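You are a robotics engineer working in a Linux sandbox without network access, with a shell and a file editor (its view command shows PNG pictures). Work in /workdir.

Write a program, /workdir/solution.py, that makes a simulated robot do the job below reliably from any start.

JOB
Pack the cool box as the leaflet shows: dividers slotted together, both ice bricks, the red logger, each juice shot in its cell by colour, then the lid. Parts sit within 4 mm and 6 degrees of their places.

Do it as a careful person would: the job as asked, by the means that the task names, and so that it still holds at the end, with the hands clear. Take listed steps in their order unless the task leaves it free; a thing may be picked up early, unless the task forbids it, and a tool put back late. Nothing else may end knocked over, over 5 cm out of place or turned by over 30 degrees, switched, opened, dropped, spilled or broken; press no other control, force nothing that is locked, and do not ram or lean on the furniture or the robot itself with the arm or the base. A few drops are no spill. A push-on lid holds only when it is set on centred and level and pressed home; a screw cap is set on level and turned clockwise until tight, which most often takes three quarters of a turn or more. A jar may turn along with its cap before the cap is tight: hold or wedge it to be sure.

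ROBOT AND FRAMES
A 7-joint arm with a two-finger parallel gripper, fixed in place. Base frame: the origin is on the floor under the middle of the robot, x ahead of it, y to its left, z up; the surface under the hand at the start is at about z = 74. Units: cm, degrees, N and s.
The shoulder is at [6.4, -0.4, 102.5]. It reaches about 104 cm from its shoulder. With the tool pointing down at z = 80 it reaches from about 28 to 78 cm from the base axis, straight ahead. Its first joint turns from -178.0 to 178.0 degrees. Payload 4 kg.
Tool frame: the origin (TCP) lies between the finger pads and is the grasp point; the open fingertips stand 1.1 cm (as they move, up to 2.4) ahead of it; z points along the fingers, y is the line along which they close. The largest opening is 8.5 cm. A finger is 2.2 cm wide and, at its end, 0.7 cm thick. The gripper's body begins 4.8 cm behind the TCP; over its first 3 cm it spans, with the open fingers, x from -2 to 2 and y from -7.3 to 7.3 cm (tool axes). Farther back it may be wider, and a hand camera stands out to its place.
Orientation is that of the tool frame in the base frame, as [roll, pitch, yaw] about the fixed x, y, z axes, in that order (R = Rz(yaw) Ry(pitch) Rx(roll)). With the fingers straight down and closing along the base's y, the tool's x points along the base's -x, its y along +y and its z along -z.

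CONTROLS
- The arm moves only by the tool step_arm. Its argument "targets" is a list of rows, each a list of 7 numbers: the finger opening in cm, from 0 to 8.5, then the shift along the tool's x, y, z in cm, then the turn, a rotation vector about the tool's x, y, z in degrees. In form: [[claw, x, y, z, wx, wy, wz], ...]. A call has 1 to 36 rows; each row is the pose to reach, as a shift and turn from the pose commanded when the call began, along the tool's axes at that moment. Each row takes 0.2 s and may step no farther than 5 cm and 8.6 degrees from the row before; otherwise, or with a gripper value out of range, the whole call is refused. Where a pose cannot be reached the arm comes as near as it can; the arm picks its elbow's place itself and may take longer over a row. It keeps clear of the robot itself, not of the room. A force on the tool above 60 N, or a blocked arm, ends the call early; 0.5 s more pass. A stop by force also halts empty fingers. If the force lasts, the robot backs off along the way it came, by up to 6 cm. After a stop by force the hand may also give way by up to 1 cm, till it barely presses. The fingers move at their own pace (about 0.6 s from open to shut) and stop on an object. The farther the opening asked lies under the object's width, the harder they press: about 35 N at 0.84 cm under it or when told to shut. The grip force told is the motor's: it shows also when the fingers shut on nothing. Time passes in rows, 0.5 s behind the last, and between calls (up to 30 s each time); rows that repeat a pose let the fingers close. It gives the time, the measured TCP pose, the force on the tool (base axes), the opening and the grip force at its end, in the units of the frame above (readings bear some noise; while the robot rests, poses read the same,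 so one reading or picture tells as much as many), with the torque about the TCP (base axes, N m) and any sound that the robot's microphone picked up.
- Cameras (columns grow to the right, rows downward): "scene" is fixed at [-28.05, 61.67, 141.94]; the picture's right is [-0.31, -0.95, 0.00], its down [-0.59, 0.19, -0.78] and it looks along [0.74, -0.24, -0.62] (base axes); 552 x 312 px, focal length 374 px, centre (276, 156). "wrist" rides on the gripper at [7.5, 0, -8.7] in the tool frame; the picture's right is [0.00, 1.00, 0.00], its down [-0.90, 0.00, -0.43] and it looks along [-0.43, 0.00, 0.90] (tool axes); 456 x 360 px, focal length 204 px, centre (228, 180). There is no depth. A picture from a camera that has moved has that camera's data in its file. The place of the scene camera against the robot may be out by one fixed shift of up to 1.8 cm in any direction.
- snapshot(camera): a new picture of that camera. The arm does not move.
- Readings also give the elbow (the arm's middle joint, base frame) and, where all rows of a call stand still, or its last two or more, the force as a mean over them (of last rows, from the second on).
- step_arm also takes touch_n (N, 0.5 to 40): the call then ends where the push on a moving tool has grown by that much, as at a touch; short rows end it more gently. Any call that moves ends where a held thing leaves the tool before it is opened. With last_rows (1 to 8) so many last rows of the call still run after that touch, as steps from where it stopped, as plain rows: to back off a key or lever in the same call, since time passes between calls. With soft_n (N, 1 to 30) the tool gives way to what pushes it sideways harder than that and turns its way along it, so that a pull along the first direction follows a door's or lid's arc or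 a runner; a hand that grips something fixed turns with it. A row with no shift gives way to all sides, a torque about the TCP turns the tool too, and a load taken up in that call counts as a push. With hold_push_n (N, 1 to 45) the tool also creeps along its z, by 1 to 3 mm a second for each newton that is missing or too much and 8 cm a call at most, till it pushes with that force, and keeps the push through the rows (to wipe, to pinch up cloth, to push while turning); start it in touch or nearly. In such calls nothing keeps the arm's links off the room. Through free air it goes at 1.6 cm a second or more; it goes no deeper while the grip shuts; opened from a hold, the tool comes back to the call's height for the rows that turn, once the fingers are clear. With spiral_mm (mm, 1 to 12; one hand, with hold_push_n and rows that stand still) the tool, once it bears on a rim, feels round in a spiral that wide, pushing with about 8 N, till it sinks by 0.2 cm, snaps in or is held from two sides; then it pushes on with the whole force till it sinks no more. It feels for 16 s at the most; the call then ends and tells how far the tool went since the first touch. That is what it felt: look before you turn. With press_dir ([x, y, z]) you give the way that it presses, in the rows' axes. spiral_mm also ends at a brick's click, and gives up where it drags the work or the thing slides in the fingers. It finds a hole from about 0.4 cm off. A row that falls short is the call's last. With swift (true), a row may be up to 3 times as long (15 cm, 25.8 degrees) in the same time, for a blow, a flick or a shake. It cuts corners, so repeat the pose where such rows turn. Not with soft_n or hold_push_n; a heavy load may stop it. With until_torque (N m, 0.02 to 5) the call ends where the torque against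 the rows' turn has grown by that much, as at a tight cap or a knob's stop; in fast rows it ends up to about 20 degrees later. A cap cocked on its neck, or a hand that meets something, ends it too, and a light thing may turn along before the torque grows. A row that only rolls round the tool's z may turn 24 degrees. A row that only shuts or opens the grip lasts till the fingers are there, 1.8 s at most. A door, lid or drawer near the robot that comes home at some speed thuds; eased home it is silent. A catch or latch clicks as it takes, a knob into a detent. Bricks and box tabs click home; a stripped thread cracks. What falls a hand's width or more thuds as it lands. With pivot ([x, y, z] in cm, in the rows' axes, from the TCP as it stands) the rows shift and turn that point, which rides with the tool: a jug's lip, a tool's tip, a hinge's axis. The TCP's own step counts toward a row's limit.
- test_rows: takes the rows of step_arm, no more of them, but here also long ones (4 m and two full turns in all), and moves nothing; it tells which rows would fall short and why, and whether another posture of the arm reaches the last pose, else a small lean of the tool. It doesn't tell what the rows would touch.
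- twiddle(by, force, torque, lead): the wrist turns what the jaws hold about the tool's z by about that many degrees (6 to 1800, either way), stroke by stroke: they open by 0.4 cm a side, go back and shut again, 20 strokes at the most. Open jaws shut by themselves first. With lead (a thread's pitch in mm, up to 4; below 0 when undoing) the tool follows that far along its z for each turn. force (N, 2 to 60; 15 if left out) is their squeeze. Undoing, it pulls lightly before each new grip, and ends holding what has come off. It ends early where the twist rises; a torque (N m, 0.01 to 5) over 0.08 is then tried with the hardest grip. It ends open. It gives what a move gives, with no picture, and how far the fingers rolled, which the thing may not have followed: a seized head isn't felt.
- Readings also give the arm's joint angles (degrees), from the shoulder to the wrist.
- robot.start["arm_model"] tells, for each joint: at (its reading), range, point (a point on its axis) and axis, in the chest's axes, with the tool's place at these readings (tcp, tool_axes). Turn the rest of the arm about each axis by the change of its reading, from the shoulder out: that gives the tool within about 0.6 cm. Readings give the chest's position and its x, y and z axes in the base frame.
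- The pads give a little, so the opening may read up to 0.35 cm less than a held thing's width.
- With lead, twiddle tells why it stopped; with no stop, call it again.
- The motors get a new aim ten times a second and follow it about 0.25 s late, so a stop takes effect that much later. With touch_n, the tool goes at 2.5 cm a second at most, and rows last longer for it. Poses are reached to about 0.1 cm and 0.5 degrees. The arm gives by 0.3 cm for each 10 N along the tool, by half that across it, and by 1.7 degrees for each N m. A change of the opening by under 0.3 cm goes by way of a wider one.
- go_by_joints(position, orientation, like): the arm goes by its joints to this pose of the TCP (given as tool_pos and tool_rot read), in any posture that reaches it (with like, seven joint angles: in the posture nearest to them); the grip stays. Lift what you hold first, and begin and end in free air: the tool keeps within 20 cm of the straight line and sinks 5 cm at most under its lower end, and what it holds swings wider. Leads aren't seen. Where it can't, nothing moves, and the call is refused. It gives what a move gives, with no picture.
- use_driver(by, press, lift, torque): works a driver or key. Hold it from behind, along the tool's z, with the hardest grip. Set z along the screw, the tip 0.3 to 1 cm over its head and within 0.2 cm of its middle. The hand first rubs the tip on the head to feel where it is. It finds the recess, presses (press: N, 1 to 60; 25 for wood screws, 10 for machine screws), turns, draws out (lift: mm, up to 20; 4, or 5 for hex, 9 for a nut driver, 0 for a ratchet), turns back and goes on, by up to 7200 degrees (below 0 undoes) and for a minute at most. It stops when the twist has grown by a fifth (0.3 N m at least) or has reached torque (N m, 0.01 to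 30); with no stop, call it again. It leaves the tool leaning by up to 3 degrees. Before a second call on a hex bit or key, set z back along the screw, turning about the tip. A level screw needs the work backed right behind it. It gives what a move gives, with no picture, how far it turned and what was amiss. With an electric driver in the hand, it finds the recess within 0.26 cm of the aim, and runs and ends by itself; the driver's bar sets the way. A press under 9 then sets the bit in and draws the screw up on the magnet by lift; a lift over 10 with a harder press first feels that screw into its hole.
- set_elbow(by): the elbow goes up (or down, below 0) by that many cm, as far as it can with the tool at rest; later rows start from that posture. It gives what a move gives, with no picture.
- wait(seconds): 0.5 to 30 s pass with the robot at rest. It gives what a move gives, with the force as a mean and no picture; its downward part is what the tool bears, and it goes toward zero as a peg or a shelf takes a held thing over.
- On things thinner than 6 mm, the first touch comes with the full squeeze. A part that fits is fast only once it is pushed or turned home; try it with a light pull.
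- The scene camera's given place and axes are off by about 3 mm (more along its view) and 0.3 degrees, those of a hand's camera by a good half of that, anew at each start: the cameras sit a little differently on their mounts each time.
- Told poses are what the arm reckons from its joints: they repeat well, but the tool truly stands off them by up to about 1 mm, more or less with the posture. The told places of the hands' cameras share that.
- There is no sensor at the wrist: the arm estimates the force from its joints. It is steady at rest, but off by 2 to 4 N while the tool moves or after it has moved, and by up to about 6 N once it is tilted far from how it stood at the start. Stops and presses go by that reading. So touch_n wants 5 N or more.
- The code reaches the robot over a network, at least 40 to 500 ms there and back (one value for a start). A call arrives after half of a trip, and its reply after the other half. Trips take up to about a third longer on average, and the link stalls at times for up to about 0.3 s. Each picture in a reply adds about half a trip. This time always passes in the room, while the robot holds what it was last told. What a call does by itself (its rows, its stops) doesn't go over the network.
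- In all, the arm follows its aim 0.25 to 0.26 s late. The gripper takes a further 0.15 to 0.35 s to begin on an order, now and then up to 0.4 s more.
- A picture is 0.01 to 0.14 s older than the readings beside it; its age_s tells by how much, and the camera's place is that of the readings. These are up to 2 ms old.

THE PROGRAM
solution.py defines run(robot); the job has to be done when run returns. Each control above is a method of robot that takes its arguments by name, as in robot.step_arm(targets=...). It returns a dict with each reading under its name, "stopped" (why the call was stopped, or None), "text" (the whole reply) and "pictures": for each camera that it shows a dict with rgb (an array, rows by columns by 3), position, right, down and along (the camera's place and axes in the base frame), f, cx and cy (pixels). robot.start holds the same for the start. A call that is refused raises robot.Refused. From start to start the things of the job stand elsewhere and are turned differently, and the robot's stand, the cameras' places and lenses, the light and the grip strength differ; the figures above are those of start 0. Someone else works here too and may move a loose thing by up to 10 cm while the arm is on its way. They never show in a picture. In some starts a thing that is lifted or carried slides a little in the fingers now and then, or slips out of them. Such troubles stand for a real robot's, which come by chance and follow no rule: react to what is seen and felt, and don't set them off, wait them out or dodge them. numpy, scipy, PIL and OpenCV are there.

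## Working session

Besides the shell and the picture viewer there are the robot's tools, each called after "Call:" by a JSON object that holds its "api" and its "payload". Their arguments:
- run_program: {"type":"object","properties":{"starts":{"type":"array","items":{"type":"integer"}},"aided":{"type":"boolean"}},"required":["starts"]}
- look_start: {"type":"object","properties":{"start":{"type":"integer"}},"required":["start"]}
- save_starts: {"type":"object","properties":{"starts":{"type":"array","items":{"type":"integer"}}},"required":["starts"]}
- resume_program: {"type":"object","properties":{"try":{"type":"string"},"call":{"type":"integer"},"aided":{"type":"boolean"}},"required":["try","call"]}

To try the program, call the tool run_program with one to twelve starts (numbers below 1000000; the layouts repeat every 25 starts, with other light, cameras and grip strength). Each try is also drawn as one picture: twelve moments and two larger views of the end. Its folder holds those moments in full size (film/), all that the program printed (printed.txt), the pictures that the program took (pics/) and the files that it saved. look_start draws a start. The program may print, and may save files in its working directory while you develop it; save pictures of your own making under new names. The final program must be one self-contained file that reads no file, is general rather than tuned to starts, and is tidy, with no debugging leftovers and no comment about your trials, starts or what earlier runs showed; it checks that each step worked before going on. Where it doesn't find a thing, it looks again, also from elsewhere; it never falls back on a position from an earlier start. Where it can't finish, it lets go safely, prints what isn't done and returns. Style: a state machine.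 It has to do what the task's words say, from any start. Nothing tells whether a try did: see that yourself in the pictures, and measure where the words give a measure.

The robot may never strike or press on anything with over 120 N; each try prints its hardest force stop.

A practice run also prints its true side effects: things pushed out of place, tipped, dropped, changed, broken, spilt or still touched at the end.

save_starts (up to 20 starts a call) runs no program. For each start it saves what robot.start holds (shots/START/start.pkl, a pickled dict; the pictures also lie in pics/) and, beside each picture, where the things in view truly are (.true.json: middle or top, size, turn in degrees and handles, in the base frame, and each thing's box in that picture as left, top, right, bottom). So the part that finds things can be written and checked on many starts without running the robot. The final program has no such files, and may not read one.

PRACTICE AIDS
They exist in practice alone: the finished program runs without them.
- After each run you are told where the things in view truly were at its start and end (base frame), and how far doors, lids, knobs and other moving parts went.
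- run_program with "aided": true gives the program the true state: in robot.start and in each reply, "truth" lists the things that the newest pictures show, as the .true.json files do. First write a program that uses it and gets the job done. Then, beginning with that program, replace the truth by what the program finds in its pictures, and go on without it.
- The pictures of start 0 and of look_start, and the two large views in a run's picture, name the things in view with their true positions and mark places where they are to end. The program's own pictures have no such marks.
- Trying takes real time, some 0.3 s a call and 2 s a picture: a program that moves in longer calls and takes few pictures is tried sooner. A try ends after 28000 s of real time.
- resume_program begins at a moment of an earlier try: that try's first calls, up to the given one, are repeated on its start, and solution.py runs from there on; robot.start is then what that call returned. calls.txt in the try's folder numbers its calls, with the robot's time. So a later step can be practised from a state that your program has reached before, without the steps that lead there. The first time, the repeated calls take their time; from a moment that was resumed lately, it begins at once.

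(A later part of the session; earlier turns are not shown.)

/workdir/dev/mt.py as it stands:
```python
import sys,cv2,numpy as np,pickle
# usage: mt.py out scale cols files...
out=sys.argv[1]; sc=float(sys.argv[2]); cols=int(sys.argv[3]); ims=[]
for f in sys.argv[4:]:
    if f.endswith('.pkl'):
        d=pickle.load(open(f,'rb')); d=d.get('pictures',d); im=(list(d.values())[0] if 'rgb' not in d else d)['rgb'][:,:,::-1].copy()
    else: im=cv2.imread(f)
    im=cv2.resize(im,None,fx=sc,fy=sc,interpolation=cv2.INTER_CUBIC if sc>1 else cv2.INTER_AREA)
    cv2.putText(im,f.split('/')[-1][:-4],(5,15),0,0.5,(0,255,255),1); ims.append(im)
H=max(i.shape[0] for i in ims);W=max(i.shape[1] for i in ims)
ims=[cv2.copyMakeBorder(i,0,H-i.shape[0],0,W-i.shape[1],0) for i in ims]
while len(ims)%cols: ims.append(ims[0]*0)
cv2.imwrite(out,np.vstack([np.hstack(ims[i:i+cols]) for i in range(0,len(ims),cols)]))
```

View /workdir/view/a.png

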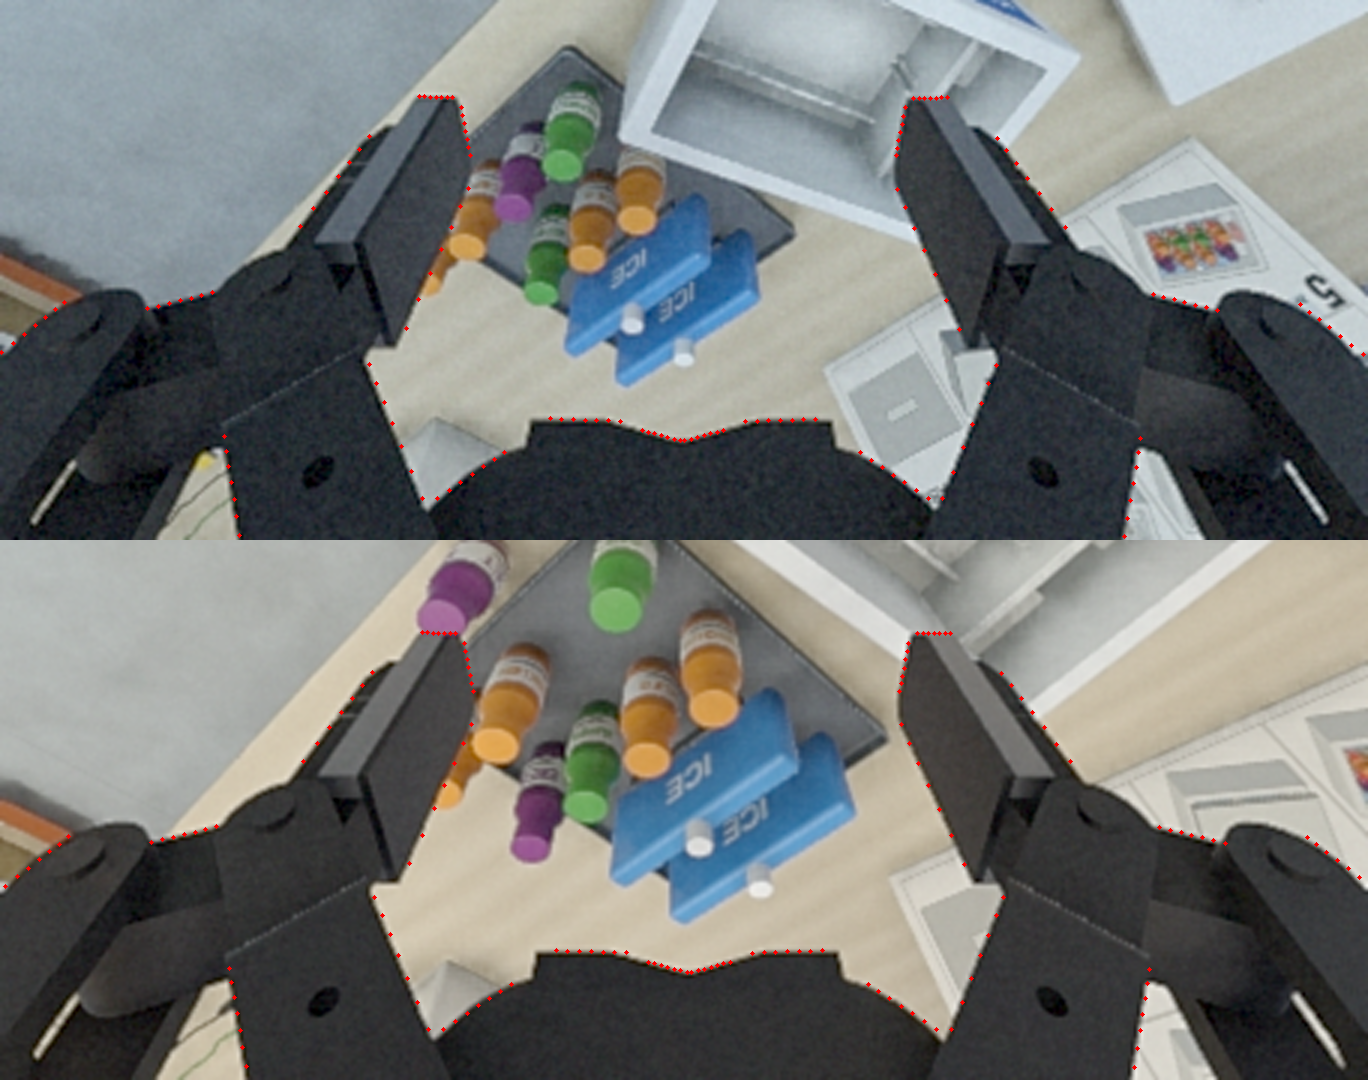

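```bash
cd /workdir
mkdir -p src && cat > src/a_geom.py <<'E'
"""Packs the cool box as the leaflet shows. Units are cm, degrees and N; poses are 4 x 4 matrices."""
import itertools
import math

import cv2
import numpy as np
from scipy.spatial.transform import Rotation

# ------------------------------------------------------------------ geometry

UP = np.array([0.0, 0.0, 1.0])


def shift(x=0.0, y=0.0, z=0.0):
    pose = np.eye(4)
    pose[:3, 3] = x, y, z
    return pose


def turn(x=0.0, y=0.0, z=0.0):
    """The pose that turns by a rotation vector."""
    pose = np.eye(4)
    pose[:3, :3] = cv2.Rodrigues(np.radians([x, y, z], dtype=float))[0]
    return pose


def upright(x, y, z, yaw=0.0):
    return shift(x, y, z) @ turn(z=yaw)


def inverse(pose):
    result = np.eye(4)
    result[:3, :3] = pose[:3, :3].T
    result[:3, 3] = -pose[:3, :3].T @ pose[:3, 3]
    return result


def apply(pose, points):
    return np.asarray(points, float) @ pose[:3, :3].T + pose[:3, 3]


def turn_about(point, vector):
    return shift(*point) @ turn(*vector) @ shift(*-np.asarray(point))


def rotation_vector(pose):
    return Rotation.from_matrix(pose[:3, :3]).as_rotvec(degrees=True)


def wrap(angle, period=360.0):
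    return (angle + period / 2) % period - period / 2


def heading(vector):
    return math.degrees(math.atan2(vector[1], vector[0]))


def yaw_of(pose):
    return heading(pose[:2, 0])


def tilt_of(pose):
    return math.degrees(math.acos(min(1.0, abs(pose[2, 2]))))


def gap(a, b):
    """The distance and the angle between two poses."""
    return np.linalg.norm(a[:3, 3] - b[:3, 3]), np.linalg.norm(rotation_vector(inverse(a) @ b))


def unit(vectors):
    return vectors / (np.linalg.norm(vectors, axis=-1, keepdims=True) + 1e-12)


DOWN = turn(x=180.0)


def tool_down(position, yaw, tilt=0.0):
    """A tool pose with the fingers down, the camera toward yaw, and the fingers tilted toward the camera's side."""
    return upright(*position, yaw) @ DOWN @ turn(y=tilt)
E
cat > src/b_arm.py <<'E'


# ------------------------------------------------------------------ the arm

WRIST_LENGTH = 30.95
REACH = 72.6
OPEN = 8.5


def tip_ahead(opening):
    """How far the fingertips stand ahead of the TCP."""
    return math.sqrt(5.715 ** 2 - (opening / 2 - 0.49) ** 2) - 3.25


def swing_and_yaw(pose):
    """Splits a tool's orientation into a level rotation vector after a turn about the vertical."""
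    axis = np.cross(-UP, pose[:3, 2])
    swing = unit(axis) * math.degrees(math.atan2(np.linalg.norm(axis), -pose[2, 2]))
    return swing, yaw_of(turn(*-swing) @ pose)


class Arm:
    """Moves the tool along paths of absolute poses and keeps the latest readings."""

    def __init__(self, robot):
        self.robot = robot
        model = robot.start["arm_model"]
        chest = np.array(robot.start["chest position"])
        self.shoulder = chest + [*model["point"][0][:2], model["point"][1][2]]
        self.read(robot.start)
        self.aim = self.pose.copy()
        self.opening = min(OPEN, self.width)

    def read(self, reply):
        self.pose = shift(*reply["tool_pos"])
        self.pose[:3, :3] = Rotation.from_euler("xyz", reply["tool_rot"], degrees=True).as_matrix()
        self.width = reply["grip_width"]
        self.force = np.array(reply["force"])
        self.joints = np.array(reply["joint angles"])
        self.stopped = reply["stopped"]
        self.reply = reply

    def wrist(self, pose):
        """The wrist's centre, seen from the shoulder."""
        return pose[:3, 3] - WRIST_LENGTH * pose[:3, 2] - self.shoulder

    def stretch(self, pose):
        return np.linalg.norm(self.wrist(pose))

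    def roll(self, pose):
        """About where the last joint stands in this pose."""
        return wrap(swing_and_yaw(pose)[1] - heading(self.wrist(pose)))

    def lean(self, pose, pivot=None, reach=REACH):
        """The pose, leant about the pivot as little as brings it within reach."""
        pivot = pose[:3, 3] if pivot is None else pivot
        for _ in range(8):
            wrist = self.wrist(pose)
            excess = np.linalg.norm(wrist) - reach
            if excess < 0.005:
                break
            axis = np.cross(unit(wrist), wrist + self.shoulder - pivot)
            axis[2] = 0.0
            pose = turn_about(pivot, unit(axis) * min(10.0, math.degrees(excess / np.linalg.norm(axis)))) @ pose
        return pose

    def line(self, start, end, step=4.0, angle=7.5):
        """Poses from start to end that ease in and out and keep the last joint from its stop."""
        (swing0, yaw0), (swing1, yaw1) = swing_and_yaw(start), swing_and_yaw(end)
        sweep = wrap(heading(self.wrist(end)) - heading(self.wrist(start))) + self.roll(end) - self.roll(start)
        if abs(wrap(yaw1 - yaw0)) < 30.0:
            sweep = wrap(yaw1 - yaw0)
        spin = math.hypot(sweep, np.linalg.norm(swing1 - swing0))
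        count = max(1, math.ceil(max(gap(start, end)[0] / step, spin / angle)))
        speeds = np.r_[0.5, np.ones(count - 1), 0.5]
        poses = []
        for part in np.cumsum(speeds) / speeds.sum():
            position = start[:3, 3] + part * (end[:3, 3] - start[:3, 3])
            swing = swing0 + part * (swing1 - swing0)
            poses.append(shift(*position) @ turn(*swing) @ turn(z=yaw0 + part * sweep) @ DOWN)
        return poses

    def follow(self, poses, opening=None, **options):
        """Sends the poses as rows. Returns whether the arm went all the way."""
        self.opening = float(np.clip(self.opening if opening is None else opening, 0.0, OPEN))
        queue, last = [], self.aim
        for pose in poses:
            distance, angle = gap(last, pose)
            count = math.ceil(max(distance / 4.8, angle / 8.3, 1.0))
            step = inverse(last) @ pose
            queue += [last @ shift(*step[:3, 3] * k / count) @ turn(*rotation_vector(step) * k / count)
                      for k in range(1, count + 1)]
            last = pose
        while queue:
            rows, origin = [], inverse(self.aim)
            while queue and len(rows) < 36 and gap(self.aim, queue[0])[1] < 150.0:
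                last = queue.pop(0)
                step = origin @ last
                rows.append([self.opening, *map(float, step[:3, 3]), *map(float, rotation_vector(step))])
            self.read(self.robot.step_arm(targets=rows, **options))
            distance, angle = gap(last, self.pose)
            if self.stopped or distance > 1.0 or angle > 3.0:
                self.aim = self.pose.copy()
                return False
            self.aim = last
        return True

    def move(self, pose, opening=None, step=4.0, **options):
        return self.follow([self.lean(p) for p in self.line(self.aim, pose, step)], opening, **options)

    def grip(self, opening):
        return self.follow([self.aim], opening)

    def rest(self):
        self.read(self.robot.wait(seconds=0.5))
E
cat > dev/build.py <<'E'
import sys,glob
src=''.join(open(f).read() for f in sorted(glob.glob('/workdir/src/*.py')))
open('/workdir/dev/lib.py','w').write(src)
extra=''.join('\n\n'+open('/workdir/dev/'+f).read() for f in sys.argv[1:])
open('/workdir/solution.py','w').write(src+extra)
E
cat > dev/x1.py <<'E'
import pickle,time
np.set_printoptions(precision=2,suppress=True)
def run(robot):
    a=Arm(robot); T={}
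    for t in robot.start['truth']: T.setdefault(t['name'],[]).append(t)
    recs=[]
    def err(goal):
        d=inverse(goal)@a.pose; return np.r_[d[:3,3],rotation_vector(d)]
    def look(name,c,yaw,tilt=25.5,test=False):
        g=tool_down([0,0,0],yaw,tilt); g=shift(*(np.array(c)-g[:3,:3]@[7.5,0,-8.63]))@g; g=a.lean(g)
        a.move(g); e=err(g); j=a.joints
        if test:
            a.rest(); e1=err(g); a.follow([a.aim@inverse(a.pose)@g]); e2=err(g); a.follow([a.aim@inverse(a.pose)@g]); print('  rest',e1,'\n  c1',e2,'\n  c2',err(g))
        r=robot.snapshot(camera='wrist'); p=r['pictures']['wrist']
        print(name,e,j,a.force,a.stopped,apply(inverse(a.pose),p['position']))
        recs.append(dict(name=name,pic=p,pose=a.pose,width=a.width,truth=r['truth']))
    def pol(az,r,z): return [a.shoulder[0]+r*math.cos(math.radians(az)),r*math.sin(math.radians(az)),z]
    b=T['white cool box'][0]; bc=np.array(b['centre']); az=heading(bc-a.shoulder)
    for k,d in enumerate((0,-40,35)): look(f'survey{k}',pol(az+d,52,124),az+d)
    l=T['white foam lid'][0]; c=np.array(l['centre']); z=heading(c-a.shoulder); r=np.linalg.norm((c-a.shoulder)[:2])
    look('lid',pol(z,r-5,100),z)
    l=T['long card divider'][0]; c=np.array(l['centre']); z=heading(c-a.shoulder); r=np.linalg.norm((c-a.shoulder)[:2])
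    look('rack',pol(z,r-6,102),z,test=True)
    y=z+wrap(l['yaw']-z,180); look('rack2',[c[0],c[1],100],y,10)
    l=T['red temperature logger'][0]; c=np.array(l['centre']); z=heading(c-a.shoulder); r=np.linalg.norm((c-a.shoulder)[:2])
    look('logger',pol(z,r-2,101),z)
    y=az+wrap(b['yaw']-az,180); u=np.array([math.cos(math.radians(y)),math.sin(math.radians(y)),0])
    look('box0',bc*[1,1,0]+[0,0,104]-2*u,y,test=True)
    look('box1',bc*[1,1,0]+[0,0,106],y+90,20)
    look('box2',bc*[1,1,0]+[0,0,106],y-90,20)
    look('box3',bc*[1,1,0]+[0,0,104]-14*u,y,45)
    look('box4',bc*[1,1,0]+[0,0,104]+4*u,y,10)
    l=T['blue ice brick'][0]; c=np.array(l['centre']); z=heading(c-a.shoulder); r=np.linalg.norm((c-a.shoulder)[:2])
    look('brick',pol(z,r,103),z)
    look('shots',pol(z-5,r-14,104),z-5)
    look('shots2',pol(z-17,r-10,104),z-17)
    pickle.dump(dict(start=robot.start,recs=recs),open('data.pkl','wb'))
E
python3 dev/build.py x1.py
```

```text
(no output)
```

Call:
{"api": "run_program", "payload": {"starts": [1,14,21], "aided": true}}

```text
start 1: the program ran to its end; ended at 55 s after 37 calls; force stops 0; side effects: none; picture: runs/008_start1/film.png
truly, at the start (base frame, cm): white cool box middle [38.8, 47.9, 79.7], turned -128.0 degrees; white foam lid middle [31.3, 80.3, 76.1], turned 36.0 degrees; long card divider middle [17.8, 67.1, 77.9], turned -39.0 degrees; short card divider middle [11.2, 68.0, 77.9], turned -39.0 degrees; short card divider middle [20.0, 60.7, 77.9], turned -39.0 degrees; short card divider middle [8.9, 65.2, 77.9], turned -39.0 degrees; red temperature logger middle [16.4, 58.6, 78.9], turned 75.0 degrees; blue ice brick middle [63.6, 35.1, 78.8], turned -45.0 degrees; blue ice brick middle [67.9, 39.3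, 78.8], turned -45.0 degrees; orange juice shot middle [56.4, 31.8, 78.6], turned -45.0 degrees; green juice shot middle [45.8, 30.4, 78.6], turned 32.0 degrees; green juice shot middle [60.4, 27.9, 78.6], turned 29.0 degrees; orange juice shot middle [59.3, 18.8, 78.6], turned 66.0 degrees; purple juice shot middle [46.8, 20.8, 78.2], turned 83.0 degrees; orange juice shot middle [55.3, 22.8, 78.6], turned 140.0 degrees; orange juice shot middle [52.5, 35.8, 78.6], turned 177.0 degrees
truly, at the end (base frame, cm): white cool box middle [38.8, 47.9, 79.7], turned -128.0 degrees; white foam lid middle [31.3, 80.3, 76.1], turned 36.0 degrees; long card divider middle [17.8, 67.1, 77.9], turned -39.0 degrees; short card divider middle [11.2, 68.0, 77.9], turned -39.0 degrees; short card divider middle [20.0, 60.7, 77.9], turned -39.0 degrees; short card divider middle [8.9, 65.2, 77.9], turned -39.0 degrees; blue ice brick middle [63.6, 35.1, 78.8], turned -45.0 degrees; blue ice brick middle [67.9, 39.3, 78.8], turned -45.0 degrees; orange juice shot middle [56.4, 31.8, 78.6], turned -45.0 degrees; green juice shot middle [45.8, 30.4, 78.6], turned 32.0 degrees; green juice shot middle [60.4, 27.9, 78.6], turned 29.0 degrees; orange juice shot middle [59.3, 18.8, 78.6], turned 66.0 degrees; purple juice shot middle [46.8, 20.8, 78.2], turned 83.0 degrees; orange juice shot middle [55.3, 22.8, 78.6], turned 140.0 degrees; orange juice shot middle [52.5, 35.8, 78.6], turned 177.0 degrees; purple juice shot middle [64.3, 23.9, 78.6], turned -146.0 degrees
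survey0 [-0.06 -0.08  0.01  0.15  0.1  -0.1 ] [66.3  5.6 12.2 90.8 -2.2 58.2  2.1] [-0.1 -0.8  0. ] None [ 7.42 -0.01 -8.65]
survey1 [-0.05  0.06  0.03  0.31 -0.2  -0.01] [46.4  6.1 35.7 91.1 -6.5 58.8  6.2] [0.5 0.6 1. ] None [ 7.45 -0.07 -8.68]
survey2 [-0.03 -0.11 -0.   -0.21  0.1  -0.19] [ 77.8   6.5 -14.8  90.1   3.   58.1  -2.4] [-0.4  0.2 -0.2] None [ 7.45 -0.02 -8.63]
lid [ 0.03 -0.06 -0.03  0.24 -0.2  -0.09] [69.2 53.1 -7.4 57.5  8.  44.5 -4.2] [-0.3  0.  -0.6] None [ 7.42 -0.03 -8.67]
  rest [-0.02 -0.02  0.03 -0.06  0.   -0.08] 
  c1 [ 0.05 -0.02 -0.04 -0.06  0.   -0.08] 
  c2 [-0.   -0.01  0.04 -0.06  0.   -0.08]
rack [-0.05 -0.01 -0.02 -0.    0.1   0.01] [74.3 30.8 -8.2 98.6 10.4 25.5 -8.9] [ 0.2 -0.4 -0.1] None [ 7.44 -0.01 -8.63]
rack2 [ 0.03 -0.05  0.07  0.1  -0.    0.  ] [ 59.5  55.3 -31.3  52.   17.   73.   59. ] [-1.  -0.8  0.2] None [ 7.51  0.01 -8.62]
logger [ 0.03 -0.01 -0.03  0.23 -0.   -0.07] [ 73.4  27.1  -8.5 108.   11.   19.9  -9.6] [-0.9 -1.9 -0.5] None [ 7.45 -0.02 -8.66]
  rest [-0.05 -0.05 -0.08  0.01  0.    0.18] 
  c1 [0.04 0.04 0.06 0.01 0.   0.18] 
  c2 [-0.    0.06  0.07  0.23 -0.   -0.27]
box0 [-0.03 -0.04 -0.09  0.11  0.    0.18] [ 56.   22.2  -1.3 108.5   6.5  24.1 -10.6] [-0.6  0.1 -0.6] None [ 7.41 -0.06 -8.69]
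box1 [ 0.02 -0.02  0.02 -0.23 -0.1   0.09] [ 24.8  48.  -37.1  62.4   6.9  76.   88.6] [-1.3  0.2 -0.4] None [ 7.5  -0.01 -8.6 ]
box2 [ 0.   -0.01 -0.03 -0.    0.1   0.  ] [  78.6   46.5   21.1   58.2    4.6   81.4 -102.1] [ 0.6 -0.8 -1.2] None [ 7.44  0.02 -8.64]
box3 [ 0.    0.03  0.01  0.14  0.2  -0.14] [ 94.4  16.7  41.7 143.1  17.3 -22.3 -25.2] [ 1.  -0.9  0. ] None [ 7.37 -0.02 -8.68]
box4 [ 0.01 -0.04 -0.03 -0.   -0.1   0.  ] [ 47.2  33.2 -14.4  82.6  10.9  55.6 -12.1] [-1.2  1.   0.5] None [ 7.45  0.02 -8.63]
brick [-0.01  0.02 -0.    0.32 -0.1  -0.04] [25.7 36.1 -8.7 86.4  9.  32.6 -6.6] [0.5 0.3 0.5] None [ 7.39  0.03 -8.68]
shots [-0.03  0.02  0.01 -0.1  -0.2  -0.22] [ 20.   19.8  -8.  112.9   7.9  22.3  -7. ] [ 0.3 -0.2 -1.1] None [ 7.45 -0.05 -8.67]
shots2 [ 0.03  0.03  0.02 -0.04  0.3  -0.13] [ 10.4  23.9  -5.1 106.1   5.3  24.4  -4.5] [-0.1 -0.4 -0.6] None [ 7.47 -0.08 -8.66]

start 14: the program ran to its end; ended at 62 s after 37 calls; force stops 0; side effects: none; picture: runs/008_start14/film.png
truly, at the start (base frame, cm): white cool box middle [58.4, 50.4, 79.7], turned 46.0 degrees; white foam lid middle [38.0, 67.6, 76.1], turned 152.0 degrees; long card divider middle [22.7, 57.7, 77.9], turned -41.0 degrees; short card divider middle [16.0, 58.7, 77.9], turned -41.0 degrees; short card divider middle [24.7, 51.3, 77.9], turned -41.0 degrees; red temperature logger middle [41.8, 40.9, 78.1], turned 82.0 degrees; blue ice brick middle [71.2, 27.8, 78.8], turned -44.0 degrees; blue ice brick middle [75.4, 32.1, 78.8], turned -44.0 degrees; orange juice shot middle [64.1, 24.4, 78.6], turned -44.0 degrees; green juice shot middle [45.7, 27.5, 78.2], turned 90.0 degrees; green juice shot middle [68.1, 20.5, 78.6], turned 30.0 degrees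; orange juice shot middle [76.9, 9.9, 78.2], turned -134.0 degrees; purple juice shot middle [59.1, 19.2, 78.6], turned 104.0 degrees; orange juice shot middle [55.5, 13.6, 78.2], turned -130.0 degrees; orange juice shot middle [60.0, 28.3, 78.6], turned 178.0 degrees; purple juice shot middle [72.1, 16.6, 78.6], turned -145.0 degrees
truly, at the end (base frame, cm): white cool box middle [58.4, 50.4, 79.7], turned 46.0 degrees; white foam lid middle [38.0, 67.6, 76.1], turned 152.0 degrees; long card divider middle [22.7, 57.7, 77.9], turned -41.0 degrees; short card divider middle [16.0, 58.7, 77.9], turned -41.0 degrees; short card divider middle [24.7, 51.3, 77.9], turned -41.0 degrees; red temperature logger middle [41.8, 40.9, 78.1], turned 82.0 degrees; blue ice brick middle [71.2, 27.8, 78.8], turned -44.0 degrees; blue ice brick middle [75.4, 32.1, 78.8], turned -44.0 degrees; orange juice shot middle [64.1, 24.4, 78.6], turned -44.0 degrees; green juice shot middle [45.7, 27.5, 78.2], turned 90.0 degrees; green juice shot middle [68.1, 20.5, 78.6], turned 30.0 degrees; orange juice shot middle [76.9, 9.9, 78.2], turned -134.0 degrees; purple juice shot middle [59.1, 19.2, 78.6], turned 104.0 degrees; orange juice shot middle [55.5, 13.6, 78.2], turned -130.0 degrees; orange juice shot middle [60.0, 28.3, 78.6], turned 178.0 degrees; purple juice shot middle [72.1, 16.6, 78.6], turned -145.0 degrees
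survey0 [ 0.04  0.06 -0.04  0.31 -0.2  -0.01] [ 24.9   7.1 -21.2  89.4   3.4  58.7  -2.6] [-2.5 -0.6  0.1] None [ 7.47 -0.03 -8.64]
survey1 [ 0.04  0.06  0.01  0.01  0.   -0.01] [ 2.1  6.  -1.6 90.2  0.  58.3  0.3] [-1.6  0.1 -1. ] None [ 7.47 -0.04 -8.69]
survey2 [-0.04 -0.07 -0.06  0.01  0.   -0.01] [ 43.8   8.8 -41.1  89.3   9.   58.8  -7.4] [-0.5  0.6 -1.7] None [ 7.44  0.07 -8.61]
lid [ 0.01 -0.03 -0.03  0.22 -0.1  -0.03] [ 51.8  42.9 -22.3  82.6  27.7  33.5 -20.5] [-2.2 -2.8  0.9] None [ 7.42  0.01 -8.72]
  rest [ 0.01 -0.03 -0.06  0.08 -0.1   0.05] 
  c1 [ 0.02 -0.03 -0.07  0.08 -0.1   0.05] 
  c2 [-0.02  0.02  0.1  -0.24  0.2  -0.13]
rack [ 0.   -0.04 -0.1   0.12 -0.   -0.04] [ 56.1  24.1 -23.4 113.1  28.6  21.2 -26.4] [-1.2 -1.1 -0.2] None [ 7.47  0.02 -8.69]
rack2 [ 0.01 -0.08 -0.05 -0.08  0.2  -0.1 ] [ 38.8  51.6 -52.1  72.8  31.9  67.3  51.3] [-2.5  0.6 -1.3] None [ 7.45  0.01 -8.63]
logger [-0.02  0.01 -0.1   0.1   0.1   0.  ] [ 34.4  22.7 -18.4 117.2  26.   17.  -24.4] [-2.1  0.2  0.5] None [ 7.49  0.02 -8.65]
  rest [-0.04 -0.03 -0.04  0.04  0.   -0.09] 
  c1 [ 0.07  0.01 -0.01  0.04 -0.1  -0.09] 
  c2 [-0.02 -0.    0.05  0.04  0.   -0.09]
box0 [-0.04 -0.04 -0.04  0.04  0.   -0.09] [ 30.   41.2 -23.8  77.8  23.7  39.6 -13.8] [-1.9  0.5 -0.1] None [ 7.5   0.01 -8.67]
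box1 [ 0.05  0.01  0.   -0.02  0.05 -0.09] [ 26.3  68.6 -50.4  17.5  27.   91.1  96.1] [-2.3  0.2 -1.4] None [ 7.44 -0.02 -8.65]
box2 [-0.03  0.   -0.12  0.24  0.24  0.01] [  54.1   64.4  -11.2   19.9   31.4   91.3 -102.1] [-0.2 -1.   0.3] None [ 7.55  0.03 -8.61]
box3 [-0.   -0.06  0.03  0.19 -0.1   0.21] [ 62.   28.7  27.6 117.4  58.6 -18.  -60.7] [ 0.2  2.1 -0.1] None [ 7.45  0.04 -8.65]
box4 [-0.04  0.05 -0.01 -0.17 -0.1  -0.2 ] [  57.9   58.2   49.1   41.4  137.1  -82.1 -161.6] [-1.6  0.7 -0.4] None [ 7.5  -0.04 -8.62]
brick [-0.05  0.03  0.01 -0.1  -0.2  -0.  ] [  49.9   47.2   51.3   79.8  127.4  -49.  -144.4] [-1.3  1.6 -0.2] None [ 7.48 -0.01 -8.63]
shots [ 0.01 -0.06 -0.05  0.49  0.2  -0.18] [  55.6   30.3   54.5  108.6  128.   -36.2 -133.5] [-0.7  1.5 -2.2] None [ 7.54  0.01 -8.58]
shots2 [-0.02  0.    0.01  0.33 -0.2  -0.27] [  42.    36.4   56.6  100.7  125.5  -42.2 -134.5] [-1.1  1.4  1.1] None [ 7.47  0.   -8.66]

start 21: the program ran to its end; ended at 35 s after 36 calls; force stops 0; side effects: none; picture: runs/008_start21/film.png
truly, at the start (base frame, cm): white cool box middle [58.4, 4.2, 79.7], turned -10.0 degrees; white foam lid middle [67.8, 31.3, 76.1], turned -82.0 degrees; long card divider middle [46.6, 27.8, 77.9], turned -91.0 degrees; short card divider middle [43.1, 33.6, 77.9], turned -91.0 degrees; short card divider middle [42.9, 22.2, 77.9], turned -91.0 degrees; short card divider middle [39.5, 33.7, 77.9], turned -91.0 degrees; red temperature logger middle [40.2, 23.0, 78.9], turned 75.0 degrees; blue ice brick middle [59.8, -20.2, 78.8], turned -90.0 degrees; blue ice brick middle [65.8, -20.2, 78.8], turned -90.0 degrees; orange juice shot middle [52.4, -17.4, 78.6], turned -90.0 degrees; green juice shot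 middle [40.0, -0.3, 78.2], turned -160.0 degrees; green juice shot middle [52.4, -23.0, 78.6], turned -16.0 degrees; orange juice shot middle [40.3, -33.7, 78.2], turned -17.0 degrees; purple juice shot middle [45.2, -17.4, 78.6], turned 58.0 degrees; orange juice shot middle [46.1, -25.1, 78.6], turned -40.0 degrees; orange juice shot middle [53.0, -10.5, 78.6], turned -102.0 degrees
truly, at the end (base frame, cm): white cool box middle [58.4, 4.2, 79.7], turned -10.0 degrees; white foam lid middle [67.8, 31.3, 76.1], turned -82.0 degrees; long card divider middle [46.6, 27.8, 77.9], turned -91.0 degrees; short card divider middle [43.1, 33.6, 77.9], turned -91.0 degrees; short card divider middle [42.9, 22.2, 77.9], turned -91.0 degrees; short card divider middle [39.5, 33.7, 77.9], turned -91.0 degrees; red temperature logger middle [40.2, 23.0, 78.9], turned 75.0 degrees; blue ice brick middle [59.8, -20.2, 78.8], turned -90.0 degrees; blue ice brick middle [65.8, -20.2, 78.8], turned -90.0 degrees; orange juice shot middle [52.4, -17.4, 78.6], turned -90.0 degrees; green juice shot middle [40.0, -0.3, 78.2], turned -160.0 degrees; green juice shot middle [52.4, -23.0, 78.6], turned -16.0 degrees; orange juice shot middle [40.3, -33.7, 78.2], turned -17.0 degrees; purple juice shot middle [45.2, -17.4, 78.6], turned 58.0 degrees; orange juice shot middle [46.1, -25.1, 78.6], turned -40.0 degrees; orange juice shot middle [53.0, -10.5, 78.6], turned -102.0 degrees
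survey0 [ -10.8     1.28   -4.64   17.52  -10.83 -116.67] [-130.4  -52.8  -50.7   89.6  -54.5  117.4 -175.7] [ 0.5 -0.2  0.6] None [ 7.54 -0.01 -8.65]
survey1 [ -17.89  -22.7    -7.93   27.29    1.86 -154.02] [-130.6  -52.7  -50.8   89.9  -54.4  117.2 -175.6] [1.  1.3 1.1] None [ 7.51  0.03 -8.62]
survey2 [-17.79  22.4   -7.77   8.99 -18.92 -82.64] [-130.   -52.9  -50.3   90.6  -54.5  116.8 -175.5] [0.9 1.1 0. ] None [ 7.49 -0.01 -8.61]
lid [-14.83  15.31 -32.77  11.68 -15.73 -94.33] [-130.6  -53.4  -49.8   91.   -55.1  117.5 -175.2] [ 1.9  0.4 -1.3] None [ 7.49  0.01 -8.62]
  rest [  1.19  19.48 -22.72   9.78 -17.55 -86.58] 
  c1 [  1.08  19.34 -22.47   9.32 -17.23 -86.35] 
  c2 [  0.89  19.3  -22.29   9.18 -17.36 -85.77]
rack [  1.19  19.48 -22.72   9.78 -17.55 -86.58] [-130.4  -53.7  -49.6   91.5  -55.2  117.5 -175.5] [ 0.5  0.4 -0.2] None [ 7.53  0.02 -8.54]
rack2 [-16.05  -3.36 -24.11  -7.03 -10.84 -31.59] [-129.8  -54.3  -49.4   93.6  -55.6  116.8 -175.6] [ 0.4 -0.8  0.8] None [ 7.51 -0.01 -8.63]
logger [  4.86  18.77 -20.95   9.14 -16.75 -85.69] [-130.1  -55.   -48.6   94.2  -55.9  117.4 -175.4] [-0.3 -0.5  0.9] None [ 7.48  0.04 -8.64]
  rest [  -1.4     4.9   -20.51   19.8    -5.45 -127.66] 
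  c1 [  -1.47    4.97  -20.36   18.94   -5.45 -127.04] 
  c2 [  -1.53    5.02  -20.25   19.05   -5.1  -126.33]
box0 [  -1.41    4.9   -20.5    19.8    -5.45 -127.66] [-130.1  -55.1  -48.7   94.3  -55.9  117.3 -175.3] [0.1 0.1 0.6] None [ 7.51  0.03 -8.62]
box1 [  4.15 -14.97 -14.44  -3.81 -19.48 -39.35] [-130.9  -56.1  -48.2   95.7  -56.8  117.4 -175.1] [-1.1 -1.3  0.9] None [ 7.49  0.   -8.52]
box2 [ 13.85  14.96 -10.79 -25.13 -22.15 141.26] [-131.1  -56.   -48.3   96.1  -56.9  117.3 -175.3] [-0.2 -0.5  1.3] None [ 7.52  0.01 -8.63]
box3 [  11.05    5.22  -13.52   40.1   -15.69 -120.93] [-131.1  -56.3  -48.2   96.5  -57.   117.2 -175.6] [ 0.6 -1.6  1. ] None [ 7.49 -0.01 -8.66]
box4 [ -10.17    5.31  -17.73    1.25    3.87 -126.2 ] [-130.9  -56.5  -47.8   97.1  -57.2  116.9 -175.7] [ 0.7 -0.7  1.8] None [ 7.47  0.02 -8.62]
brick [ -10.88  -14.17  -24.78   20.96   -1.55 -134.32] [-131.7  -57.2  -47.4   97.5  -57.6  117.4 -175.2] [ 2.1 -0.4  1. ] None [ 7.51  0.03 -8.62]
shots [   0.04  -16.81  -18.26   22.3     0.41 -137.77] [-132.1  -57.1  -47.4   98.   -57.6  117.3 -175.5] [2.3 0.6 0.2] None [ 7.51  0.04 -8.64]
shots2 [  -7.34  -23.02  -21.61   25.62    4.58 -148.45] [-132.3  -57.2  -47.4   98.4  -57.5  117.1 -175.5] [3.6 0.4 0.8] None [ 7.52  0.01 -8.65]
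```

```bash
cd /workdir && python3 - <<'E'
s=open('src/b_arm.py').read()
s=s.replace('''WRIST_LENGTH = 30.95
''','''UPPER_ARM, FOREARM, WRIST_LENGTH = 42.08, 31.43, 30.95
''')
s=s.replace('''    def lean(self''','''    def posture(self, pose):
        """The joint angles that give this pose with the elbow up."""
        wrist = self.wrist(pose)
        elbow = math.acos(np.clip((wrist @ wrist - UPPER_ARM ** 2 - FOREARM ** 2) / (2 * UPPER_ARM * FOREARM), -1, 1))
        shoulder = (math.atan2(np.linalg.norm(wrist[:2]), wrist[2])
                    - math.atan2(FOREARM * math.sin(elbow), UPPER_ARM + FOREARM * math.cos(elbow)))
        forearm = turn(z=heading(wrist)) @ turn(y=math.degrees(shoulder + elbow))
        hand = (inverse(forearm) @ pose @ turn(z=180.0))[:3, :3]
        return np.array([heading(wrist), math.degrees(shoulder), 0.0, math.degrees(elbow), -heading(hand[:, 2]),
                         math.degrees(math.acos(np.clip(hand[2, 2], -1, 1))), -heading([-hand[2, 0], hand[2, 1]])])

    def lean(self''')
s=s.replace('''    def grip(self''','''    def cramped(self):
        return self.joints[1] < -10.0 or abs(self.joints[2]) > 55.0 or abs(self.joints[4]) > 80.0 or self.joints[5] < 5.0

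    def unwind(self, pose):
        """Goes to a pose in free air by the joints, ending with the elbow up."""
        angles = Rotation.from_matrix(pose[:3, :3]).as_euler("xyz", degrees=True)
        try:
            self.read(self.robot.go_by_joints(position=pose[:3, 3].tolist(), orientation=angles.tolist(),
                                              like=self.posture(pose).tolist()))
        except self.robot.Refused:
            return False
        arrived = not self.stopped and gap(pose, self.pose)[0] < 0.5
        self.aim = pose.copy() if arrived else self.pose.copy()
        return arrived

    def grip(self''')
open('src/b_arm.py','w').write(s)
s=open('dev/x1.py').read()
s=s.replace("        a.move(g); e=err(g); j=a.joints\n","        u=a.unwind(g) if a.cramped() else None\n        if not u: a.move(g)\n        e=err(g); j=a.joints\n")
s=s.replace("if test:","if 0:")
s=s.replace("print(name,e,j,a.force,a.stopped,apply(inverse(a.pose),p['position']))","print(name,u,e,j,a.posture(g),a.reply['t'],file=log)")
s=s.replace("    recs=[]\n","    recs=[]; log=open('log.txt','w')\n").replace("pose=a.pose,","pose=a.pose,aim=a.aim,")
s=s.replace("bc*[1,1,0]+[0,0,104]-14*u,y,45)","bc*[1,1,0]+[0,0,104]-8*u,y,25)")
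s=s.replace("    pickle.dump","    for w in (0.3,1.7,2.7,4.5):\n        a.grip(w); look(f'w{w}',pol(az,75,104),az)\n    log.close()\n    pickle.dump")
open('dev/x1.py','w').write(s)
E
python3 dev/build.py x1.py
```

```text
(no output)
```

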